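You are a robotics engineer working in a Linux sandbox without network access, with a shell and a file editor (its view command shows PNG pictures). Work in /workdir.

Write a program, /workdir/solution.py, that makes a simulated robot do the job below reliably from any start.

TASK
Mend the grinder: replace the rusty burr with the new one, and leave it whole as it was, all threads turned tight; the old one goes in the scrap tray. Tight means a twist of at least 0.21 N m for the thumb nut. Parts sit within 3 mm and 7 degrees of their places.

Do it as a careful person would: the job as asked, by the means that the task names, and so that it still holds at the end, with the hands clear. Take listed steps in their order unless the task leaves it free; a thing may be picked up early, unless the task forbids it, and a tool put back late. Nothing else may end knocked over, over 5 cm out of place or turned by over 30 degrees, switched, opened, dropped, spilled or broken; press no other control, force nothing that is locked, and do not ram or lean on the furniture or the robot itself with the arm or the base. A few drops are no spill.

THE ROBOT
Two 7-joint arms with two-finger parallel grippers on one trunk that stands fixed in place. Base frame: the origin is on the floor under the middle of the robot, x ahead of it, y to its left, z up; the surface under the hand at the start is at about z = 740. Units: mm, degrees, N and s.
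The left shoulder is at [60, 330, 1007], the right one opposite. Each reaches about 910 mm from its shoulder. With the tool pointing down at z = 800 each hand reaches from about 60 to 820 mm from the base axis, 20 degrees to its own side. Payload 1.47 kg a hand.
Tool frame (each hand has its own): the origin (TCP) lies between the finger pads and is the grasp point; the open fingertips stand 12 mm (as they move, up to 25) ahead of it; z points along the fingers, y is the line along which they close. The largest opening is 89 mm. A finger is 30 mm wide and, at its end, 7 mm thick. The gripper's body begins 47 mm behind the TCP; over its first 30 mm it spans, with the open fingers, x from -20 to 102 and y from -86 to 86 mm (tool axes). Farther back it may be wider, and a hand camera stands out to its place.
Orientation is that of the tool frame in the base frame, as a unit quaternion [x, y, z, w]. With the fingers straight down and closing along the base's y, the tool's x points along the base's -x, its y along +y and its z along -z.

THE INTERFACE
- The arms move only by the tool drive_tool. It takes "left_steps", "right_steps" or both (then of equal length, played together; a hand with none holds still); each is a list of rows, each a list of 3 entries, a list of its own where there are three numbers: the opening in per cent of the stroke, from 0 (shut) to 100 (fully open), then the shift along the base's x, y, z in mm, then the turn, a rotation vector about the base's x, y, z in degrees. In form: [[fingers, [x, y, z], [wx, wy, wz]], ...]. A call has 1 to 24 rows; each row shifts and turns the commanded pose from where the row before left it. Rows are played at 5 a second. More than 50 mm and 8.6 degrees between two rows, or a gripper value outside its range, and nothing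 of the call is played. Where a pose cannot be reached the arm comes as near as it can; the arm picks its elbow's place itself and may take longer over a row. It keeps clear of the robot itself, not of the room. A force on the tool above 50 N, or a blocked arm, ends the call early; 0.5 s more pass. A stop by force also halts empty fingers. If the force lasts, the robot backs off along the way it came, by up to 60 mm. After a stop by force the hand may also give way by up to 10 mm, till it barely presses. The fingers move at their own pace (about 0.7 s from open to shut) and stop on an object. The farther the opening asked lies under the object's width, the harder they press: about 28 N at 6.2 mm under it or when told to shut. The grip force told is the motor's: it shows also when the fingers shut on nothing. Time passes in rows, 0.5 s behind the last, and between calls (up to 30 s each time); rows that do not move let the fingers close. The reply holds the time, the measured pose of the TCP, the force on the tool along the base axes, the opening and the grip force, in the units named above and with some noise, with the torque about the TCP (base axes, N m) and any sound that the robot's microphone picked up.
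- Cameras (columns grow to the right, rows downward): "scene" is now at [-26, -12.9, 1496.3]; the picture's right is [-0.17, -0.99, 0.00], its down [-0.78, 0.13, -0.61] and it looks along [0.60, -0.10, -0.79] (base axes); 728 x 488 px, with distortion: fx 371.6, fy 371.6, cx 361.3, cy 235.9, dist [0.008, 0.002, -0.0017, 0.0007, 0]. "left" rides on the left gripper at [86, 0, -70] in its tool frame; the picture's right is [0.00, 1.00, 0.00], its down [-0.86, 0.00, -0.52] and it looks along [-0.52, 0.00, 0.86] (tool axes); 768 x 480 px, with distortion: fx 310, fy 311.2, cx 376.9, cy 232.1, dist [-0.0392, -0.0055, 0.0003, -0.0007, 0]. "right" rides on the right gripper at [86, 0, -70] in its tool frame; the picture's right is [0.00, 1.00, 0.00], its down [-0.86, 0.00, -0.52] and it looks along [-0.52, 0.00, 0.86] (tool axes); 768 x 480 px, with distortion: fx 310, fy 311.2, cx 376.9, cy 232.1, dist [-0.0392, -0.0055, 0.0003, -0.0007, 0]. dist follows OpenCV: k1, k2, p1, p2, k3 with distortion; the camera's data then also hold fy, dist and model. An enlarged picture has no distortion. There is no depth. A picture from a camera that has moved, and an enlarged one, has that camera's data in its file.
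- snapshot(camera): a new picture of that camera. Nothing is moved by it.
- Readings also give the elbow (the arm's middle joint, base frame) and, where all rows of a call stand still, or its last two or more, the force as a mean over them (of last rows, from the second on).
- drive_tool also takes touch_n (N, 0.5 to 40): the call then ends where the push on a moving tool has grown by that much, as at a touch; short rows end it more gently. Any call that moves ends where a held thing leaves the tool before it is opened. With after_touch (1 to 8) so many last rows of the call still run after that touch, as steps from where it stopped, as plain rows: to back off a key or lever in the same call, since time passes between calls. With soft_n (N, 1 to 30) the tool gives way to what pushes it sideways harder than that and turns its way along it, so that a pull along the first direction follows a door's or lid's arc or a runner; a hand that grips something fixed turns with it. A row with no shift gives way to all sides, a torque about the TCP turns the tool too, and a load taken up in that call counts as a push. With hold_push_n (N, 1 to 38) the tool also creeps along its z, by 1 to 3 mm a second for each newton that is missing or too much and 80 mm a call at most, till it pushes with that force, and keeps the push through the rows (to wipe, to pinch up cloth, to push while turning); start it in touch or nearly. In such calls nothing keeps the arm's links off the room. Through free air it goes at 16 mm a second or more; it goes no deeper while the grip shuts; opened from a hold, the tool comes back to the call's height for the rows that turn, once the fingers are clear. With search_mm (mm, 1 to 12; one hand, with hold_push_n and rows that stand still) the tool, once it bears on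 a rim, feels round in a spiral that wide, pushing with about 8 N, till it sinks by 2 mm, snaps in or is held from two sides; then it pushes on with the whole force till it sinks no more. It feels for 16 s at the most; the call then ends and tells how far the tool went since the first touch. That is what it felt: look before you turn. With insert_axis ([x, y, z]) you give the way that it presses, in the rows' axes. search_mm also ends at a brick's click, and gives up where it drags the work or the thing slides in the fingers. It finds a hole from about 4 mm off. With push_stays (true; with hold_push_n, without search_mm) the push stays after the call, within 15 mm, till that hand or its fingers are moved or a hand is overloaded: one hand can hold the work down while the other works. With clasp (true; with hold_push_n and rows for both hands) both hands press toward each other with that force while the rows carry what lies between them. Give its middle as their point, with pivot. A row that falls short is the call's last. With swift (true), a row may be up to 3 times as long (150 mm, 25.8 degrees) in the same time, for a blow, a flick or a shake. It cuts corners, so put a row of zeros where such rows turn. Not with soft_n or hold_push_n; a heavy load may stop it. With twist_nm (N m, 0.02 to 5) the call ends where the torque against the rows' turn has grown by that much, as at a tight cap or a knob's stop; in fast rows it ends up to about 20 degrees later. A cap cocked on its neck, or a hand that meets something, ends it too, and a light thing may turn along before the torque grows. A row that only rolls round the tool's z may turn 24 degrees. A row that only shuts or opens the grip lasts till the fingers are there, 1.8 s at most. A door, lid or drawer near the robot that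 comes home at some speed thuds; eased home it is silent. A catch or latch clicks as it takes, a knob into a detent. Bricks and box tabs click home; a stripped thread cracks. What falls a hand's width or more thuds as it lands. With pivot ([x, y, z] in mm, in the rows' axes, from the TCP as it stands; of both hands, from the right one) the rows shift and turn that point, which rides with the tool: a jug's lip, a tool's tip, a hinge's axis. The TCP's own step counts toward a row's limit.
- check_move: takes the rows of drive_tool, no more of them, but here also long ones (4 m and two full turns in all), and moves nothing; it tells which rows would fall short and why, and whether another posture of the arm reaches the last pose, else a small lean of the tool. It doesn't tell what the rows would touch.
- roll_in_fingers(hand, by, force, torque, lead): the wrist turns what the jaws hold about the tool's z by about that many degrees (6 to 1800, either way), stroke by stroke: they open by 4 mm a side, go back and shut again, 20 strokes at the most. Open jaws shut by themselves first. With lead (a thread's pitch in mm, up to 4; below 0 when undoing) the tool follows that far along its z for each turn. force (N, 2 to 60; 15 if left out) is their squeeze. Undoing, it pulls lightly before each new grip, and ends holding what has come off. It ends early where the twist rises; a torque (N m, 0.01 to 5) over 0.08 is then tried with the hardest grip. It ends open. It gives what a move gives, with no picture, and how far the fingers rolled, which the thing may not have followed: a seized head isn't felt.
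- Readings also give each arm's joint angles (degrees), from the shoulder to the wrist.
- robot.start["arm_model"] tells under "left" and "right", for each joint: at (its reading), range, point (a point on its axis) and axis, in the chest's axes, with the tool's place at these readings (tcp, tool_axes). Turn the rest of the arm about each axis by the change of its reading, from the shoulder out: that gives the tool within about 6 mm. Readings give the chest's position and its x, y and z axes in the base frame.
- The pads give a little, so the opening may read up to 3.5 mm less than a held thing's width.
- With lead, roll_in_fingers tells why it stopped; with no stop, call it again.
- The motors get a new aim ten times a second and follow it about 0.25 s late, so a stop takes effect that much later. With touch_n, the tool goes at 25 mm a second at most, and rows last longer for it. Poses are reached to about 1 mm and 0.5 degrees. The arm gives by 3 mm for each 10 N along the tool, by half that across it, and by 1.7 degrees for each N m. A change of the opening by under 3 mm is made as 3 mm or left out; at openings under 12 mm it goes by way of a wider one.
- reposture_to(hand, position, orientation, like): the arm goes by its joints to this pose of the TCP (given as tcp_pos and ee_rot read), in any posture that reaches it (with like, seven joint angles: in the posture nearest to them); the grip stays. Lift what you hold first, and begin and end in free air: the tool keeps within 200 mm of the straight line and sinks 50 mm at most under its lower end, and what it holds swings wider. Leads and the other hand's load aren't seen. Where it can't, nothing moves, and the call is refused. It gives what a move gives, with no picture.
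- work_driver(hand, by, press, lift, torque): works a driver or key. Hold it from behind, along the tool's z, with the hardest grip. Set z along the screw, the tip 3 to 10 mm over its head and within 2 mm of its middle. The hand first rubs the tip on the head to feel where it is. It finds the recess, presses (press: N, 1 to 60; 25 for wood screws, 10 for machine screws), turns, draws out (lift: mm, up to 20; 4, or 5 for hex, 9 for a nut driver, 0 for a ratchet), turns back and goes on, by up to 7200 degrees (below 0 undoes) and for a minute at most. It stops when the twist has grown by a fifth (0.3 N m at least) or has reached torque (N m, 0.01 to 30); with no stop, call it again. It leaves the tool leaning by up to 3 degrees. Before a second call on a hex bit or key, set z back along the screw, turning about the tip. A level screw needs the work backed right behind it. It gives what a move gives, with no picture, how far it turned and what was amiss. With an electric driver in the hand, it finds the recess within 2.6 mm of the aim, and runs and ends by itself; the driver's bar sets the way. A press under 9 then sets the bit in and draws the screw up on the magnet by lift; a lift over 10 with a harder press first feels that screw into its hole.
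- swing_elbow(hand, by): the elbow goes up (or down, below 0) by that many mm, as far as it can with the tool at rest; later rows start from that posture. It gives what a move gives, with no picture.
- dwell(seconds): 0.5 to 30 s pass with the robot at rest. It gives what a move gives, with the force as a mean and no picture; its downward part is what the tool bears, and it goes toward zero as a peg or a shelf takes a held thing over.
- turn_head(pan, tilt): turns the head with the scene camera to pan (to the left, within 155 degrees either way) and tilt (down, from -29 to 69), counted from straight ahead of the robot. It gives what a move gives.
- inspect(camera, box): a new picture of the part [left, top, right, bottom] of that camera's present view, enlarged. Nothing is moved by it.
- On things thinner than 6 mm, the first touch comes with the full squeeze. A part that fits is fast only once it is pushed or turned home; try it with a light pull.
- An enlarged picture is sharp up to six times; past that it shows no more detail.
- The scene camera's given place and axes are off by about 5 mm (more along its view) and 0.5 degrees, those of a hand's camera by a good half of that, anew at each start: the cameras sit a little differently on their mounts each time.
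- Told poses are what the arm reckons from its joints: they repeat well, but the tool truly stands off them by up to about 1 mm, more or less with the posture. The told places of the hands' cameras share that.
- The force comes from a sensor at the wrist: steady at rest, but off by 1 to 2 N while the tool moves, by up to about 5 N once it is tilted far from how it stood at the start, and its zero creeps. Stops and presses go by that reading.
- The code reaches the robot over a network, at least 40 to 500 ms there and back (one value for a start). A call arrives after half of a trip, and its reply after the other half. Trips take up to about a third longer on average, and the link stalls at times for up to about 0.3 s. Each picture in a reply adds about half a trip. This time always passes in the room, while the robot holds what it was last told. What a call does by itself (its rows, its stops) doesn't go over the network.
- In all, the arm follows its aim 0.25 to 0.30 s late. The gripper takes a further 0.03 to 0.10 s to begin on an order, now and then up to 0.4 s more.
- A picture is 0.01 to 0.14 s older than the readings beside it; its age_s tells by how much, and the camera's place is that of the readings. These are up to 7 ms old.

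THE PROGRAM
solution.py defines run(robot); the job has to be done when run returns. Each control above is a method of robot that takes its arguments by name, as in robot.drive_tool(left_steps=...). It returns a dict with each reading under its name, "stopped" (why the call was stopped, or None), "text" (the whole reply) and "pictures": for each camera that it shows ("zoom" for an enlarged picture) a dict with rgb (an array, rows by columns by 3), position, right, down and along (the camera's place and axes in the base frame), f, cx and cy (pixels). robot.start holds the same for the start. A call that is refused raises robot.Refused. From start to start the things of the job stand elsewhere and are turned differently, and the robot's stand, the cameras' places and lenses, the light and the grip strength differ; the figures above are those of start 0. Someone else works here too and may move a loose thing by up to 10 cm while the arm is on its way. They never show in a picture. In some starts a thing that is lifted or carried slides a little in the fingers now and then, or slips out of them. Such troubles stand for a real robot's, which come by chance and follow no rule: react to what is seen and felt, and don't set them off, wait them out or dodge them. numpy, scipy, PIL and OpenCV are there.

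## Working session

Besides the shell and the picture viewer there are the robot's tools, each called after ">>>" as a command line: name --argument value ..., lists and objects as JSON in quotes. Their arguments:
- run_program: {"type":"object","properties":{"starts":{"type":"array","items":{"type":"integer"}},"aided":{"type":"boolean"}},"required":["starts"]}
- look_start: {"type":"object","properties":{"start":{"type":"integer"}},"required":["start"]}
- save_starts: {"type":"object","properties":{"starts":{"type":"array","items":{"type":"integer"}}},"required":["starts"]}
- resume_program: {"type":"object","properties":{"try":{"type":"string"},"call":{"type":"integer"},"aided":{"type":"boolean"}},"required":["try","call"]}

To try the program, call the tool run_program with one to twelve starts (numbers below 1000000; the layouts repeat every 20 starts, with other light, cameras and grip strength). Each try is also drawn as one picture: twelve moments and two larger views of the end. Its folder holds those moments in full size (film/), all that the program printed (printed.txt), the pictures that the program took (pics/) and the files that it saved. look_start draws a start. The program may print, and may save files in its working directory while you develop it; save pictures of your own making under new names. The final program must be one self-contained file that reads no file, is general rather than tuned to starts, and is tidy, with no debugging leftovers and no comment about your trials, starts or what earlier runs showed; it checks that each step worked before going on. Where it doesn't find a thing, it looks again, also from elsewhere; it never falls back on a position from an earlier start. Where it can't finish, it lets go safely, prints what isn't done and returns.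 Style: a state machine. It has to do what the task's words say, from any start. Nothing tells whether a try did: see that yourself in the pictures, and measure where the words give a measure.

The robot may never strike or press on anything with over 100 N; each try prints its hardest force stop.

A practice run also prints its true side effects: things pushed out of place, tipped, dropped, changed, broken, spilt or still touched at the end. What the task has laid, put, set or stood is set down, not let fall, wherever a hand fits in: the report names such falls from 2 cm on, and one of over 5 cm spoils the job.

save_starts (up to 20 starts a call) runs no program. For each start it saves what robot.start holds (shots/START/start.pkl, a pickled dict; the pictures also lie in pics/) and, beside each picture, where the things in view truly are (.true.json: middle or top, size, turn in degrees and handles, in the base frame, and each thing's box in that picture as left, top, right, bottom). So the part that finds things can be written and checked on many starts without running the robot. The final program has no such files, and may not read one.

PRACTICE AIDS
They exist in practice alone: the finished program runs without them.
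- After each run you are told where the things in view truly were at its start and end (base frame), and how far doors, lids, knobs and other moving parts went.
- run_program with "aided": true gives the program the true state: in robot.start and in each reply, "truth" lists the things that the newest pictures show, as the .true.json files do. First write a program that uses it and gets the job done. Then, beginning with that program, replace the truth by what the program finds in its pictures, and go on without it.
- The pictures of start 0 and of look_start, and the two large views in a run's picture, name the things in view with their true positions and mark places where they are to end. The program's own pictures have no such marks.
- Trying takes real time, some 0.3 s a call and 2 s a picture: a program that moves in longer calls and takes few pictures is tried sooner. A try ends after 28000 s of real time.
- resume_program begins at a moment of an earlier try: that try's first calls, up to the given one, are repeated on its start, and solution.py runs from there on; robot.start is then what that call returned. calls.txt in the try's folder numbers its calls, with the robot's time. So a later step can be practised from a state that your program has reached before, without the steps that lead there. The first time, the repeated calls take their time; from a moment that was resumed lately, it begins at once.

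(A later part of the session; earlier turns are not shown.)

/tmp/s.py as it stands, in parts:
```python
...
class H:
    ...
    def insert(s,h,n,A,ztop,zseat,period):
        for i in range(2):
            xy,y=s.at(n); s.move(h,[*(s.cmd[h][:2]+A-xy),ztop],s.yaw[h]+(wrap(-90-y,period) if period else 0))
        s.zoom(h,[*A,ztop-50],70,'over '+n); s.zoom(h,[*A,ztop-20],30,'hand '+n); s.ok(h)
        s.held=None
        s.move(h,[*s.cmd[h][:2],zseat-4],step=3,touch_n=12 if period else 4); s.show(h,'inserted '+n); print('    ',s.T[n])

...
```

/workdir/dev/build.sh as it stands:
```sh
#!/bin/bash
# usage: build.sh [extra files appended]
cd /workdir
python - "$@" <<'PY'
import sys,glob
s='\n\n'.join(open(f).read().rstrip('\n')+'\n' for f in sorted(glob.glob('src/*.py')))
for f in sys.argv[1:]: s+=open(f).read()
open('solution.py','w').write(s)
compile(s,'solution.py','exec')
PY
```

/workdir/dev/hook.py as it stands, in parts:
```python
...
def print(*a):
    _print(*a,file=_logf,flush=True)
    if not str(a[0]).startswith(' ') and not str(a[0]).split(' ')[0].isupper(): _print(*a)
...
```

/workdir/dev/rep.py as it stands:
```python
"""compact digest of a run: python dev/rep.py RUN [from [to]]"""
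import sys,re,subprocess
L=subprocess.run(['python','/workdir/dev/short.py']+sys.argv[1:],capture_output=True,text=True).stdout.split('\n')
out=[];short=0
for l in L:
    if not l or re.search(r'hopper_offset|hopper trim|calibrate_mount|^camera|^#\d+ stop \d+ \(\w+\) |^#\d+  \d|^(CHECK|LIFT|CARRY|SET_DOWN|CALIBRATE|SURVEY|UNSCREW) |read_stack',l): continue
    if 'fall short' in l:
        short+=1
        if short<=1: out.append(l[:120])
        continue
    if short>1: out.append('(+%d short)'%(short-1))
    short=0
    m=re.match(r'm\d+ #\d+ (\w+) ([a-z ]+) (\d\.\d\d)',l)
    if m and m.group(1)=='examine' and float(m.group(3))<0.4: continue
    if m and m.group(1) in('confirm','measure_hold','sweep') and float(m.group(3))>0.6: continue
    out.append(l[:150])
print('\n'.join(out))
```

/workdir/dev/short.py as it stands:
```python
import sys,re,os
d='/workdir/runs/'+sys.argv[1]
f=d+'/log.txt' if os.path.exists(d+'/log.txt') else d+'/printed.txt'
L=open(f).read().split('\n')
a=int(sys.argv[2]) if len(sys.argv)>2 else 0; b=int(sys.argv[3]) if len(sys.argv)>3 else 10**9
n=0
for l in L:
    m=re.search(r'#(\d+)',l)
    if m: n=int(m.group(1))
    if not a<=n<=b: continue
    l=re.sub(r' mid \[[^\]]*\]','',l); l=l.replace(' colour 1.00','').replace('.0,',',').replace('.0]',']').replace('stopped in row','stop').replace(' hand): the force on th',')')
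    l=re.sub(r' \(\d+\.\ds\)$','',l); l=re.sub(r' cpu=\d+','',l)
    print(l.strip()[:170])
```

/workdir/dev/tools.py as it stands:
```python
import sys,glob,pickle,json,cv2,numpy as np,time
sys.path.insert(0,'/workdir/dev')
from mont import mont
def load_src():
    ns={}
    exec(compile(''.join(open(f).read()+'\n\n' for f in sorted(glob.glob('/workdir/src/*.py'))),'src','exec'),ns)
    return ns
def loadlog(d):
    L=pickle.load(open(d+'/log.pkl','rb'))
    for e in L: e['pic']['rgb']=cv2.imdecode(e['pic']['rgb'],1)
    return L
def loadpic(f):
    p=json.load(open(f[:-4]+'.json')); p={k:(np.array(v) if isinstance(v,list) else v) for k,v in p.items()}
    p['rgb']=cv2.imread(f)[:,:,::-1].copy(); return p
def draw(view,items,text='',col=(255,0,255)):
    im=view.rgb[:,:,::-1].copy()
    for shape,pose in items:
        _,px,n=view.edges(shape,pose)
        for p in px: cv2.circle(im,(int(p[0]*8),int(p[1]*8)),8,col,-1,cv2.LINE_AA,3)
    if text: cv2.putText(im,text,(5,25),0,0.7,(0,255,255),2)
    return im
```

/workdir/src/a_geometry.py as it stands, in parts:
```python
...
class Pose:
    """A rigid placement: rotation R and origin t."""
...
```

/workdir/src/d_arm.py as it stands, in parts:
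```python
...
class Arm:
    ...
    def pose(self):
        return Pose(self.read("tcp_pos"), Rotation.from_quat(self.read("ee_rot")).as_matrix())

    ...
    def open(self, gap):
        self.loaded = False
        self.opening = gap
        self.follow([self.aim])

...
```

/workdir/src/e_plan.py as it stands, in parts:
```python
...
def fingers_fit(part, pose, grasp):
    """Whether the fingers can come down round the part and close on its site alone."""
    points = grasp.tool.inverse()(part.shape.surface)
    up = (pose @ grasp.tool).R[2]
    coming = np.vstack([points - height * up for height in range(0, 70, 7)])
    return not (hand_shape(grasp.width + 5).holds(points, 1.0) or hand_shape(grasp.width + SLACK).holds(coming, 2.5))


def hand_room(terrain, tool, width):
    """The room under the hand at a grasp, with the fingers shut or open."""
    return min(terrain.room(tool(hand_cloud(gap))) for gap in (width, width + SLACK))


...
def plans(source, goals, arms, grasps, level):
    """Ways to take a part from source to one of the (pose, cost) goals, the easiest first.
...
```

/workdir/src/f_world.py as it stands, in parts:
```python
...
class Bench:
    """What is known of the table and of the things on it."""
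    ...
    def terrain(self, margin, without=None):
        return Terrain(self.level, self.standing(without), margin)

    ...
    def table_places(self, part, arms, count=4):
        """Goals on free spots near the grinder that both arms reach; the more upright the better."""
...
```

```bash
cd /workdir && python dev/rep.py 028_start18 | head -170 | cut -c1-170
```

```text
m000 #6 sweep grinder 0.45 [567.4 88.3 740.0 yaw -0.9 tilt 0]
m001 #6 sweep leaflet 0.56 [742.0 169.4 740.0 yaw -12.7 tilt 0]
#16 stop 17 (right hand): the force on  23 [569, 89.6, 937.1] F [-1, -0.3, 0.8] T [0, -0.13, -0.01] gap 0.0 J7 -33.6
FIND #25 t=68 left new burr None
strays #26 hand []  TRUE [621, 328, 768] yaw 22.0 tilt 0
strays #29 head [[623, 331]]  TRUE [621, 328, 768] yaw 22.0 tilt 0
m013 #32 examine new burr 0.88 [622.2 326.7 740.9 yaw 22.0 tilt 0.5] TRUE [621, 328, 768] yaw 22.0 tilt 0
TAKE #32 t=79 left thumb nut table
plan left from [570.  88. 926.] spin 75 lean 0 to [410. 150. 770.] spin 75 lean 0 goal [410.0 150.0 741.1 yaw -0.2 tilt 0] cost 0.4
plan left from - to [409. 152. 770.] spin 135 lean 1 goal [410.0 150.0 741.1 yaw 119.8 tilt 0] cost 0.4
#101 stop 8 (left hand): the held thing  20 [508, 113.2, 903.1] F [0.3, -0.2, 0.1] T [0.03, 0.03, -0.01] gap 0.0 J7 52.7
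The thumb nut slipped out of the fingers.
RECOVER #101 t=200 left thumb nut table
FIND #104 t=206 left thumb nut None
m025 #113 search_hopper thumb nut 0.03 [568.6 86.9 898.9 yaw -90.3 tilt 0.4] colour 0.20 TRUE [554, 111, 858] yaw 40.0 tilt 125
m026 #113 match_tumbled thumb nut 0.56 [551.8 115.0 863.7 yaw 100.2 tilt 125.4] TRUE [554, 111, 858] yaw 40.0 tilt 125
TAKE #113 t=217 left crank table
plan left from [570.  89. 906.] spin 90 lean 0 to [370. 187. 770.] spin 90 lean 0 goal [370.1 187.3 741.1 yaw -90.2 tilt 0] cost 0.0
plan left from - to [370. 167. 770.] spin 89 lean 4 goal [370.1 167.3 741.1 yaw -90.2 tilt 0] cost 0.0
TAKE #131 t=273 left thumb nut table
plan left from [558. 107. 881.] spin 121 lean 21 to [445. -42. 775.] spin 120 lean 15 goal [446.3 -43.5 755.5 yaw 29.8 tilt 90] cost 2.5
m033 #136 confirm thumb nut 0.27 [551.8 114.9 863.7 yaw 100.2 tilt 125.4] TRUE [554, 111, 858] yaw 40.0 tilt 125
FIND #137 t=281 left thumb nut None
m037 #146 search_hopper thumb nut 0.04 [568.9 86.9 900.9 yaw -90.2 tilt 0.2] colour 0.33 TRUE [554, 111, 858] yaw 40.0 tilt 125
m038 #146 match_tumbled thumb nut 0.55 [551.2 114.9 863.5 yaw 141.9 tilt 125.3] TRUE [554, 111, 858] yaw 40.0 tilt 125
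TAKE #146 t=290 left thumb nut table
plan right from [550. 115. 884.] spin -61 lean 6 to [446. -66. 769.] spin -105 lean 60 goal [450.0 -50.0 756.1 yaw 89.8 tilt 180] cost 5.9
plan right from - to [447. -66. 769.] spin -105 lean 61 goal [450.0 -50.0 756.1 yaw 89.8 tilt 180] cost 5.9
#165 stop 8 (right hand): the force on t 24 [447.1, -64.9, 768.2] F [-1.4, 2.1, -0.8] T [-0.06, -0.15, -0.24] gap 28.9 J7 -167.9
TAKE #169 t=355 right rusty burr tray
plan right from [570.  88. 882.] spin -90 lean 0 to [615. -84. 806.] spin -90 lean 0 goal [615.0 -83.9 745.1 yaw -90.0 tilt 0] cost 0.0
plan right from - to [615. -84. 807.] spin -90 lean 0 goal [615.0 -83.9 745.1 yaw -90.0 tilt 0] cost 0.0
#185 stop 7 (right hand): the force on t 24 [614.4, -85.1, 806.2] F [-0.8, -0.7, -2.1] T [0.11, -0.1, -0.01] gap 23.9 J7 -59.7
TAKE #189 t=384 right new burr shaft
plan left from [622. 326. 802.] spin 112 lean 0 to [569.  89. 882.] spin 90 lean 0 goal [569.1 88.7 821.1 yaw -0.2 tilt 0] cost 0.0
plan left from - to [569.  90. 882.] spin 89 lean 0 goal [569.1 88.7 821.1 yaw -0.2 tilt 0] cost 0.0
MOUNT #204 t=407 left new burr shaft
TAKE #213 t=421 left crank shaft
plan left from [371. 167. 769.] spin 89 lean 1 to [571.  88. 906.] spin 90 lean 0 goal [570.6 88.4 877.1 yaw -90.2 tilt 0] cost 0.0
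plan left from - to [570.  88. 907.] spin 89 lean 1 goal [570.6 88.4 877.1 yaw -90.2 tilt 0] cost 0.0
#226 stop 5 (left hand): the held thing  14 [439.9, 139.2, 822.7] F [-0.1, -0.2, -0.2] T [0.02, 0, -0.01] gap 0.0 J7 -64.8
The crank slipped out of the fingers.
RECOVER #226 t=436 left crank shaft
FIND #229 t=443 left crank None
strays #230 hand [[398, 166], [395, 123]]  TRUE [393, 134, 761] yaw -92.0 tilt 0
m062 #236 examine crank 0.76 [395.3 170.1 740.5 yaw -91.9 tilt 0.6] TRUE [393, 134, 761] yaw -92.0 tilt 0
TAKE #236 t=452 left crank shaft
plan left from [395. 170. 770.] spin 88 lean 1 to [571.  88. 906.] spin 90 lean 0 goal [570.6 88.4 877.1 yaw -90.2 tilt 0] cost 0.0
plan left from - to [571.  89. 907.] spin 90 lean 1 goal [570.6 88.4 877.1 yaw -90.2 tilt 0] cost 0.0
MOUNT #248 t=471 left crank shaft
#253 stop 13 (left hand): the force on t 15 [570.8, 88.3, 921] F [-1.1, 0.6, -0.7] T [0.08, 0, 0.01] gap 26.0 J7 -62.9
#254 SEARCH stop 1 (left hand): it sank and bears again, or is held from two sides; the commanded pose is now the measured one | ['time: 481.0', "left
#254 stop 1 (left hand): it sank and bea 1 [570.3, 88.7, 905.6] F [-0.5, 0.1, -0.4] T [0.06, 0.02, 0] gap 26.0 J7 -62.9
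TAKE #258 t=484 left thumb nut shaft
plan left from [450. -49. 770.] spin 75 lean 0 to [410. 150. 771.] spin 75 lean 0 goal [410.0 150.0 756.1 yaw 89.8 tilt 180] cost 3.2
#267 stop 6 (left hand): the held thing  6 [452, -50.4, 799.1] F [-0.2, -0.3, -0.3] T [0.03, 0, -0.01] gap 0.0 J7 -51.6
The thumb nut slipped out of the fingers.
RECOVER #267 t=496 left thumb nut shaft
FIND #270 t=503 left thumb nut None
strays #271 hand [[452, -52]]  TRUE [449, -48, 747] yaw 4.0 tilt 180
m074 #274 examine thumb nut 0.55 [448.9 -51.6 741.1 yaw 1.9 tilt 0.7] TRUE [449, -48, 747] yaw 4.0 tilt 180
m076 #274 examine thumb nut 0.76 [449.4 -49.9 756.1 yaw -175.5 tilt 179.4] TRUE [449, -48, 747] yaw 4.0 tilt 180
TAKE #274 t=505 left thumb nut shaft
plan left from [449. -50. 768.] spin 80 lean 1 to [410. 150. 768.] spin 75 lean 0 goal [410.0 150.0 756.1 yaw 179.8 tilt 180] cost 1.8
#283 stop 6 (left hand): the held thing  6 [449.4, -49.7, 798.6] F [-0.1, -0.1, -0.2] T [0.01, 0.01, 0] gap 0.0 J7 -47.5
The thumb nut slipped out of the fingers.
RECOVER #283 t=516 left thumb nut shaft
FIND #286 t=523 left thumb nut None
strays #287 hand [[455, -52]]  TRUE [449, -47, 747] yaw 4.0 tilt 180
m079 #290 examine thumb nut 0.56 [449.0 -50.9 741.0 yaw 2.5 tilt 0.8] TRUE [449, -47, 747] yaw 4.0 tilt 180
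m081 #290 examine thumb nut 0.77 [449.5 -49.2 756.2 yaw -175.2 tilt 179.2] TRUE [449, -47, 747] yaw 4.0 tilt 180
TAKE #290 t=525 left thumb nut shaft
plan left from [449. -49. 768.] spin 80 lean 1 to [410. 150. 768.] spin 75 lean 0 goal [410.0 150.0 756.1 yaw 179.8 tilt 180] cost 1.8
plan left from - to [410. 149. 769.] spin 75 lean 0 goal [410.0 150.0 756.1 yaw 179.8 tilt 180] cost 1.8
#304 stop 6 (left hand): the held thing  10 [426.3, 64.9, 799.9] F [-0.3, -0.3, -0.3] T [0.05, -0.03, 0] gap 0.0 J7 -61.3
The thumb nut slipped out of the fingers.
RECOVER #304 t=540 left thumb nut shaft
FIND #307 t=548 left thumb nut None
strays #308 hand [[434, 25]]  TRUE [435, 26, 747] yaw 2.0 tilt 180
m085 #311 examine thumb nut 0.54 [434.0 22.8 741.1 yaw 0.9 tilt 0.7] TRUE [435, 26, 747] yaw 2.0 tilt 180
m087 #311 examine thumb nut 0.77 [434.6 24.5 756.1 yaw -178.5 tilt 179.6] TRUE [435, 26, 747] yaw 2.0 tilt 180
TAKE #311 t=549 left thumb nut shaft
plan left from [435.  24. 768.] spin 46 lean 0 to [410. 150. 768.] spin 45 lean 0 goal [410.0 150.0 756.1 yaw 179.8 tilt 180] cost 1.8
plan left from - to [409. 150. 769.] spin 42 lean 0 goal [410.0 150.0 756.1 yaw 179.8 tilt 180] cost 1.8
TAKE #330 t=572 left thumb nut shaft
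plan left from [409. 151. 770.] spin 74 lean 1 to [410. 150. 771.] spin 75 lean 0 goal [410.0 150.0 756.1 yaw 179.8 tilt 180] cost 3.2
plan left from - to [410. 149. 772.] spin 73 lean 0 goal [410.0 150.0 756.1 yaw 179.8 tilt 180] cost 3.2
TAKE #349 t=593 left thumb nut shaft
plan left from [409. 150. 770.] spin 73 lean 1 to [410. 150. 771.] spin 75 lean 0 goal [410.0 150.0 756.1 yaw 179.8 tilt 180] cost 3.2
plan left from - to [410. 150. 772.] spin 74 lean 1 goal [410.0 150.0 756.1 yaw 179.8 tilt 180] cost 3.2
TAKE #366 t=611 left thumb nut shaft
plan left from [410. 149. 770.] spin 74 lean 1 to [410. 150. 771.] spin 75 lean 0 goal [410.0 150.0 756.1 yaw 179.8 tilt 180] cost 3.2
plan left from - to [410. 151. 771.] spin 75 lean 1 goal [410.0 150.0 756.1 yaw 179.8 tilt 180] cost 3.2
TAKE #382 t=628 left thumb nut shaft
plan left from [409. 150. 770.] spin 75 lean 1 to [410. 150. 771.] spin 75 lean 0 goal [410.0 150.0 756.1 yaw 179.8 tilt 180] cost 3.2
plan left from - to [410. 150. 772.] spin 74 lean 0 goal [410.0 150.0 756.1 yaw 179.8 tilt 180] cost 3.2
TAKE #399 t=646 left thumb nut shaft
plan left from [411. 150. 770.] spin 75 lean 1 to [410. 150. 771.] spin 75 lean 0 goal [410.0 150.0 756.1 yaw 179.8 tilt 180] cost 3.2
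plan left from - to [410. 149. 772.] spin 74 lean 0 goal [410.0 150.0 756.1 yaw 179.8 tilt 180] cost 3.2
TAKE #414 t=664 left thumb nut shaft
plan left from [410. 149. 770.] spin 74 lean 1 to [410. 150. 771.] spin 75 lean 0 goal [410.0 150.0 756.1 yaw 179.8 tilt 180] cost 3.2
plan left from - to [410. 149. 772.] spin 75 lean 0 goal [410.0 150.0 756.1 yaw 179.8 tilt 180] cost 3.2
TAKE #431 t=682 left thumb nut shaft
plan left from [409. 149. 770.] spin 75 lean 1 to [410. 150. 771.] spin 75 lean 0 goal [410.0 150.0 756.1 yaw 179.8 tilt 180] cost 3.2
plan left from - to [410. 150. 772.] spin 75 lean 0 goal [410.0 150.0 756.1 yaw 179.8 tilt 180] cost 3.2
TAKE #447 t=698 left thumb nut shaft
plan left from [410. 150. 771.] spin 75 lean 1 to [410. 150. 771.] spin 75 lean 0 goal [410.0 150.0 756.1 yaw 179.8 tilt 180] cost 3.2
plan left from - to [410. 150. 772.] spin 76 lean 0 goal [410.0 150.0 756.1 yaw 179.8 tilt 180] cost 3.2
TAKE #463 t=716 left thumb nut shaft
plan left from [410. 151. 771.] spin 75 lean 1 to [410. 150. 771.] spin 75 lean 0 goal [410.0 150.0 756.1 yaw 179.8 tilt 180] cost 3.2
plan left from - to [409. 149. 771.] spin 75 lean 1 goal [410.0 150.0 756.1 yaw 179.8 tilt 180] cost 3.2
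TAKE #479 t=733 left thumb nut shaft
plan left from [410. 150. 770.] spin 75 lean 1 to [410. 150. 771.] spin 75 lean 0 goal [410.0 150.0 756.1 yaw 179.8 tilt 180] cost 3.2
plan left from - to [409. 149. 771.] spin 75 lean 0 goal [410.0 150.0 756.1 yaw 179.8 tilt 180] cost 3.2
TAKE #495 t=751 left thumb nut shaft
plan left from [409. 149. 771.] spin 75 lean 1 to [410. 150. 771.] spin 75 lean 0 goal [410.0 150.0 756.1 yaw 179.8 tilt 180] cost 3.2
plan left from - to [410. 150. 772.] spin 75 lean 0 goal [410.0 150.0 756.1 yaw 179.8 tilt 180] cost 3.2
TAKE #513 t=769 left thumb nut shaft
plan left from [410. 150. 770.] spin 75 lean 1 to [410. 150. 771.] spin 75 lean 0 goal [410.0 150.0 756.1 yaw 179.8 tilt 180] cost 3.2
plan left from - to [410. 150. 772.] spin 75 lean 1 goal [410.0 150.0 756.1 yaw 179.8 tilt 180] cost 3.2
TAKE #529 t=786 left thumb nut shaft
plan left from [409. 149. 770.] spin 74 lean 1 to [410. 150. 771.] spin 75 lean 0 goal [410.0 150.0 756.1 yaw 179.8 tilt 180] cost 3.2
plan left from - to [410. 150. 772.] spin 76 lean 0 goal [410.0 150.0 756.1 yaw 179.8 tilt 180] cost 3.2
TAKE #546 t=804 left thumb nut shaft
plan left from [410. 149. 770.] spin 77 lean 1 to [410. 150. 771.] spin 75 lean 0 goal [410.0 150.0 756.1 yaw 179.8 tilt 180] cost 3.2
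plan left from - to [410. 150. 772.] spin 75 lean 1 goal [410.0 150.0 756.1 yaw 179.8 tilt 180] cost 3.2
TAKE #563 t=822 left thumb nut shaft
plan left from [409. 150. 770.] spin 75 lean 1 to [410. 150. 771.] spin 75 lean 0 goal [410.0 150.0 756.1 yaw 179.8 tilt 180] cost 3.2
plan left from - to [410. 150. 771.] spin 75 lean 1 goal [410.0 150.0 756.1 yaw 179.8 tilt 180] cost 3.2
TAKE #578 t=839 left thumb nut shaft
plan left from [410. 150. 771.] spin 74 lean 1 to [410. 150. 771.] spin 75 lean 0 goal [410.0 150.0 756.1 yaw 179.8 tilt 180] cost 3.2
plan left from - to [410. 150. 772.] spin 74 lean 1 goal [410.0 150.0 756.1 yaw 179.8 tilt 180] cost 3.2
TAKE #594 t=856 left thumb nut shaft
plan left from [410. 149. 770.] spin 76 lean 1 to [410. 150. 771.] spin 75 lean 0 goal [410.0 150.0 756.1 yaw 179.8 tilt 180] cost 3.2
plan left from - to [410. 150. 772.] spin 74 lean 0 goal [410.0 150.0 756.1 yaw 179.8 tilt 180] cost 3.2
TAKE #611 t=874 left thumb nut shaft
plan left from [411. 150. 770.] spin 75 lean 1 to [410. 150. 771.] spin 75 lean 0 goal [410.0 150.0 756.1 yaw 179.8 tilt 180] cost 3.2
plan left from - to [410. 150. 771.] spin 75 lean 1 goal [410.0 150.0 756.1 yaw 179.8 tilt 180] cost 3.2
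TAKE #627 t=891 left thumb nut shaft
plan left from [410. 150. 771.] spin 74 lean 1 to [410. 150. 771.] spin 75 lean 0 goal [410.0 150.0 756.1 yaw 179.8 tilt 180] cost 3.2
plan left from - to [410. 149. 772.] spin 74 lean 1 goal [410.0 150.0 756.1 yaw 179.8 tilt 180] cost 3.2
TAKE #643 t=908 left thumb nut shaft
plan left from [410. 149. 770.] spin 74 lean 1 to [410. 150. 771.] spin 75 lean 0 goal [410.0 150.0 756.1 yaw 179.8 tilt 180] cost 3.2
plan left from - to [410. 149. 771.] spin 75 lean 0 goal [410.0 150.0 756.1 yaw 179.8 tilt 180] cost 3.2
TAKE #659 t=925 left thumb nut shaft
plan left from [410. 149. 771.] spin 74 lean 1 to [410. 150. 771.] spin 75 lean 0 goal [410.0 150.0 756.1 yaw 179.8 tilt 180] cost 3.2
plan left from - to [411. 151. 771.] spin 75 lean 1 goal [410.0 150.0 756.1 yaw 179.8 tilt 180] cost 3.2
TAKE #674 t=942 left thumb nut shaft
plan left from [411. 150. 770.] spin 75 lean 1 to [410. 150. 771.] spin 75 lean 0 goal [410.0 150.0 756.1 yaw 179.8 tilt 180] cost 3.2
#682 stop 6 (left hand): the held thing  6 [410.3, 150, 800.9] F [-0.5, -0.4, -0.6] T [0.05, -0.05, -0.01] gap 0.0 J7 -73.8
The thumb nut slipped out of the fingers.
RECOVER #682 t=950 left thumb nut shaft
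FIND #685 t=958 left thumb nut None
strays #686 hand [[410, 146]]  TRUE [409, 148, 747] yaw 13.0 tilt 180
m178 #689 examine thumb nut 0.52 [408.2 145.0 741.1 yaw 11.0 tilt 0.9] TRUE [409, 148, 747] yaw 13.0 tilt 180
m180 #689 examine thumb nut 0.73 [408.6 146.5 756.1 yaw -167.5 tilt 179.4] TRUE [409, 148, 747] yaw 13.0 tilt 180
TAKE #689 t=960 left thumb nut shaft
plan left from [409. 146. 768.] spin 88 lean 1 to [410. 150. 768.] spin 75 lean 0 goal [410.0 150.0 756.1 yaw 179.8 tilt 180] cost 1.8
m181 #694 confirm thumb nut 0.16 [400.7 140.6 756.1 yaw -163.9 tilt 179.5] TRUE [349, 146, 748] yaw 27.0 tilt 179
FIND #695 t=964 left thumb nut None
strays #696 hand [[339, 132]]  TRUE [324, 146, 747] yaw 32.0 tilt 180
m182 #699 examine thumb nut 0.52 [324.9 141.4 741.0 yaw 1.1 tilt 1] TRUE [324, 146, 747] yaw 32.0 tilt 180
m184 #699 examine thumb nut 0.74 [325.3 143.4 756.1 yaw -178.8 tilt 179.4] TRUE [324, 146, 747] yaw 32.0 tilt 180
TAKE #699 t=966 left thumb nut shaft
plan left from [325. 143. 768.] spin 76 lean 1 to [410. 150. 768.] spin 75 lean 0 goal [410.0 150.0 756.1 yaw 179.8 tilt 180] cost 1.8
plan left from - to [410. 149. 769.] spin 76 lean 1 goal [410.0 150.0 756.1 yaw 179.8 tilt 180] cost 1.8
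TAKE #717 t=987 left thumb nut shaft
plan left from [410. 149. 770.] spin 76 lean 1 to [410. 150. 771.] spin 75 lean 0 goal [410.0 150.0 756.1 yaw 179.8 tilt 180] cost 3.2
plan left from - to [410. 150. 772.] spin 75 lean 0 goal [410.0 150.0 756.1 yaw 179.8 tilt 180] cost 3.2
TAKE #733 t=1004 left thumb nut shaft
```

```bash
cd /workdir && cat dev/cover.py; cat dev/resume.py; ls runs/028_start18 | grep state | head -20; grep -n "m03[0-9]\|m04[0-6]" runs/028_start18/log.txt | cut -c1-220
```

```text
import sys; sys.path.insert(0,'/workdir/dev')
from cases import *
class A:
    def __init__(s,side): s.side=side; s.shoulder=np.array([60,330*side,1007.]); s.name='LR'[side<0]
    spin=Arm.spin
arms=[A(1),A(-1)]
def reaches(arm,poses):
    t=np.array([p.t for p in poses]); R=np.array([p.R for p in poses])
    c=strain(arm,t,R); sp=arm.spin(R)*arm.side
    return np.isfinite(c).all() and (sp>-25).all() and (sp<290).all()
def layouts():
    out=[]
    for run in ('022_start1','022_start4','022_start7','019_start8'):
        cs=load_cases(run); c=[c for c in cs if c['who']=='strays' or c['who']=='examine'][0]
        ol=[c['outline'] for c in load_cases('022_start1') if 'outline' in c][0]
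        out.append((c,ol))
    return out
def sample(b,part,rng,rmax):
    ter=b.terrain(0,without=part)
    while True:
        r=rng.uniform(70,rmax); p=b.on_axis(0)+r*bearing(rng.uniform(0,360))
        pose=part.laid(turn(Z,rng.uniform(0,360))@part.rests[rng.integers(len(part.rests))],p)
        if ter.room(pose(part.shape.sparse))>-0.5: return pose
if __name__=='__main__':
    k=int(sys.argv[1]); n=int(sys.argv[2]); rng=np.random.default_rng(1); L=layouts(); bad=[]; t0=time.time()
    for i in range(n):
        c,ol=L[i%4]; b=bench_of(c); b.outline=ol; b.crank_yaw=-90
        for p in b.parts: p.pose=None
        part=b.parts[k]; part.pose=sample(b,part,rng,170)
        goals=b.table_places(part,arms); t=time.time()
        plan=first_feasible(plans(part.pose,goals,arms,part.grasps,b.level),part,part.pose,b.terrain(2,without=part),reaches)
        if not plan:
            plan=first_feasible(plans(part.pose,goals,arms,list(rough_grasps(part)),b.level),part,part.pose,b.terrain(2,without=part),reaches)
            if plan: print('rough',(part.middle-b.on_axis(0))[:2].round(),round(part.pose.tilt),plan.grasp.width,round(180-(part.pose@plan.grasp.tool).tilt))
        if not plan: bad.append(((part.middle-b.on_axis(0))[:2].round().astype(int).tolist(),round(part.pose.tilt),round(time.time()-t)))
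    print(part.name,len(bad),'/',n,bad,'%.0fs'%(time.time()-t0))
"""python dev/resume.py RUN N [extra files]: builds solution.py to go on from the saved state at call N"""
import sys,glob,subprocess
f=glob.glob('/workdir/runs/%s/state_%s_*.pkl'%(sys.argv[1],sys.argv[2]))[0]
open('/tmp/res.py','w').write('_RESUME=%r\n'%open(f,'rb').read())
subprocess.run(['/workdir/dev/build.sh','dev/hook.py','/tmp/res.py']+sys.argv[3:])
print(f)
state_104_find.pkl
state_113_take.pkl
state_131_take.pkl
state_137_find.pkl
state_146_take.pkl
state_169_take.pkl
state_189_take.pkl
state_213_take.pkl
state_229_find.pkl
state_236_take.pkl
state_258_take.pkl
state_25_find.pkl
state_270_find.pkl
state_274_take.pkl
state_286_find.pkl
state_290_take.pkl
state_307_find.pkl
state_311_take.pkl
state_32_take.pkl
state_330_take.pkl
62:   m030 #119 confirm crank 0.70 [569.5 89.2 876.5 yaw -90.5 tilt 3.4] mid [569.4  50.7 895.3] colour 1.00 TRUE [570.0, 52.0, 896.0] yaw -90.0 tilt 3 (0.4s)
65:   m031 #123 measure_hold crank 0.72 [571.5 89.4 928.6 yaw -90.0 tilt 3.8] mid [570.8  51.  947.5] colour 1.00 TRUE [570.0, 52.0, 948.0] yaw -90.0 tilt 3 (0.5s)
70:   m032 #131 confirm crank 0.77 [370.7 166.9 739.8 yaw -91.2 tilt 1.0] mid [370.3 129.5 760.8] colour 1.00 TRUE [370.0, 131.0, 761.0] yaw -91.0 tilt 0 (0.3s)
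73:   m033 #136 confirm thumb nut 0.27 [551.8 114.9 863.7 yaw 100.2 tilt 125.4] mid [554.9 109.6 859.4] colour 1.00 TRUE [554.0, 111.0, 858.0] yaw 40.0 tilt 125 (0.5s)
75:   m034 #146 hopper_offset hopper 0.94 [571.0 89.1 741.1 yaw -0.9 tilt 0.0] mid [571.   89.1 837.8] colour 1.00 (0.1s)
76:   m035 #146 hopper_offset hopper 0.93 [570.4 89.3 741.1 yaw -0.9 tilt 0.0] mid [570.4  89.3 837.8] colour 1.00 (0.1s)
77:   m036 #146 hopper_offset hopper 0.95 [570.1 88.7 741.1 yaw -0.9 tilt 0.0] mid [570.1  88.7 837.8] colour 1.00 (0.1s)
78:   m037 #146 search_hopper thumb nut 0.04 [568.9 86.9 900.9 yaw -90.2 tilt 0.2] mid [568.9  86.9 908.4] colour 0.33 TRUE [554.0, 111.0, 858.0] yaw 40.0 tilt 125 (1.0s)
79:   m038 #146 match_tumbled thumb nut 0.55 [551.2 114.9 863.5 yaw 141.9 tilt 125.3] mid [554.3 109.6 859.1] colour 1.00 TRUE [554.0, 111.0, 858.0] yaw 40.0 tilt 125 (1.6s)
82:   m039 #153 confirm thumb nut 0.82 [549.7 115.4 863.4 yaw 147.4 tilt 125.0] mid [552.7 110.  859.1] colour 1.00 TRUE [554.0, 111.0, 858.0] yaw 40.0 tilt 125 (0.5s)
83:   m040 #156 confirm thumb nut 0.87 [550.5 115.0 863.6 yaw 147.4 tilt 125.0] mid [553.6 109.7 859.3] colour 1.00 TRUE [554.0, 111.0, 858.0] yaw 40.0 tilt 125 (0.4s)
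86:   m041 #160 measure_hold thumb nut 0.86 [548.9 114.6 894.1 yaw 147.6 tilt 124.2] mid [552.  109.2 889.9] colour 1.00 TRUE [553.0, 110.0, 888.0] yaw 40.0 tilt 124 (0.6s)
91:   m042 #169 confirm thumb nut 0.83 [450.4 -49.0 755.1 yaw 89.7 tilt 179.8] mid [450.3 -49.  747.6] colour 1.00 TRUE [452.0, -48.0, 747.0] yaw 0.0 tilt 180 (0.3s)
94:   m043 #175 hopper_offset hopper 0.87 [569.2 88.7 741.1 yaw -0.9 tilt 0.0] mid [569.2  88.7 837.8] colour 1.00 (0.1s)
96:   m044 #175 confirm rusty burr 0.79 [569.4 88.6 820.4 yaw -90.5 tilt 0.1] mid [569.3  88.7 848.4] colour 1.00 TRUE [570.0, 90.0, 848.0] yaw -90.0 tilt 0 (0.4s)
97:   m045 #177 hopper_offset hopper 0.91 [569.1 88.7 741.1 yaw -0.9 tilt 0.0] mid [569.1  88.7 837.8] colour 1.00 (0.1s)
99:   m046 #177 confirm rusty burr 0.80 [569.1 88.7 820.9 yaw -90.5 tilt 0.1] mid [569.1  88.7 848.9] colour 1.00 TRUE [570.0, 90.0, 848.0] yaw -90.0 tilt 0 (0.3s)
```

```bash
cd /workdir && cat dev/cases.py | head -50; cat > /tmp/flip.py <<'EOF'
import sys; sys.path.insert(0,'/workdir/dev')
from cover import *
st=pickle.load(open('/workdir/runs/028_start18/state_330_take.pkl','rb'))
b=Bench(); P=lambda p:p and Pose(*p)
for t in (b.grinder,b.tray,b.leaflet,*b.parts): t.pose=P(st['poses'][t.name])
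b.level,b.outline,b.crank_yaw=st['level'],st['outline'],st['crank_yaw']
part=b.nut; print(part.pose.t,part.pose.tilt,b.level)
goals=b.table_places(part,arms); ter=b.terrain(2,without=part)
n=0; from collections import Counter; C=Counter()
for arm,g,goal in plans(part.pose,goals,arms,part.grasps,b.level):
    if goal.tilt>170: break
    T=part.pose@g.tool
    r=(hand_room(ter,T,g.width)>1.5,fingers_fit(part,part.pose,g),hand_room(ter,goal@g.tool,g.width)>1)
    C[(round(goal.tilt),)+r]+=1
    n+=1
    if n<15: print(arm.name,round(180-T.tilt),round(180-(goal@g.tool).tilt),g.width,round(g.cost,1),r,hand_room(ter,T,g.width).round(1))
    if n>1500: break
print(n,C)
EOF
python /tmp/flip.py
```

```text
import sys; sys.path.insert(0,'/workdir/dev')
from tools import *
import os
ns=load_src(); globals().update({k:v for k,v in ns.items() if not k.startswith('__')})
def load_cases(run):
    d='/workdir/runs/'+run
    cs=pickle.load(open(d+'/cases.pkl','rb'))
    for c in cs: c['dir']=d
    return cs
def picfile(d,n):
    # n-th call (1-based, all kinds) -> picture file
    lines=[l for l in open(d+'/calls.txt')]
    return lines
_B=Bench()
def bench_of(c):
    b=_B
    for t in (b.grinder,b.tray,b.leaflet,*b.parts):
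        p=c['bench'][t.name]; t.pose=p and Pose(*p)
    b.level=b.grinder.pose.t[2] if b.grinder.pose else 740
    return b
def thing_of(b,c): return [t for t in (b.grinder,b.tray,b.leaflet,*b.parts) if t.name==c['thing']][0]
_idx={}
def views_of(c,b=None):
    b=b or bench_of(c); d=c['dir']
    if d not in _idx:
        _idx[d]=[(f,json.load(open(f[:-4]+'.json'))) for f in sorted(glob.glob(d+'/pics/*_zoom.png'))]
    out=[]
    for v in c['views']:
        eye=Pose(*v['told']).inverse().t
        f=min(_idx[d],key=lambda e:np.linalg.norm(np.array(e[1]['position'])-eye)+abs(e[1]['f']-v['f'])+abs(e[1]['cx']-v['c'][0])+abs(e[1]['cy']-v['c'][1]))[0]
        m=Mount(1,1); m.correction=Pose(*v['corr'])
        sc=b.standing(thing_of(b,c)) if c['thing']!='hopper' else []
        if v['hand']: sc=sc+[(hand_shape(max(round(v['hand'][0])-1,0)),Pose(*v['hand'][1:]))]
        w=View(loadpic(f),m,sc); w.file=f; w.told=Pose(*v['told']); out.append(w)
    return out
[409.53502252 150.54375547 755.06057367] 179.4599642571331 741.1
0 Counter()
```

```bash
cd /workdir && cat dev/mont.py; python - <<'EOF'
import cv2,glob,numpy as np
d='runs/028_start18/'
ims=[cv2.imread(glob.glob(d+'m%03d*'%k)[0]) for k in (33,39)]
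top=np.hstack(ims); b=cv2.imread(glob.glob(d+'m026*')[0]); b=cv2.resize(b,(1536,int(480*1536/b.shape[1])))
cv2.imwrite('/tmp/a.png',np.vstack([top,b]))
EOF
```

```text
import cv2,numpy as np,sys
def mont(fs,out,cols=2,w=768,hh=480):
    ims=[]
    for f in fs:
        im=cv2.imread(f) if isinstance(f,str) else f
        s=min(w/im.shape[1],hh/im.shape[0]); im=cv2.resize(im,None,fx=s,fy=s,interpolation=cv2.INTER_AREA) if s!=1 else im
        c=np.zeros((hh,w,3),np.uint8); c[:im.shape[0],:im.shape[1]]=im[:hh,:w]
        if isinstance(f,str): cv2.putText(c,f.split('/')[-1][:-4] if len(f.split('/'))<3 else f.split('/')[-3]+' '+f.split('/')[-1][:-4],(4,14),0,0.45,(0,255,255),1)
        ims.append(c)
    while len(ims)%cols: ims.append(np.zeros((hh,w,3),np.uint8))
    cv2.imwrite(out,np.vstack([np.hstack(ims[i:i+cols]) for i in range(0,len(ims),cols)]))
if __name__=='__main__':
    fs=sys.argv[1:]
    if len(fs)<=6: mont(fs,'/tmp/a.png')
    elif len(fs)<=12: mont(fs,'/tmp/a.png',3,512,320)
    else: mont(fs,'/tmp/a.png',4,384,240)
```

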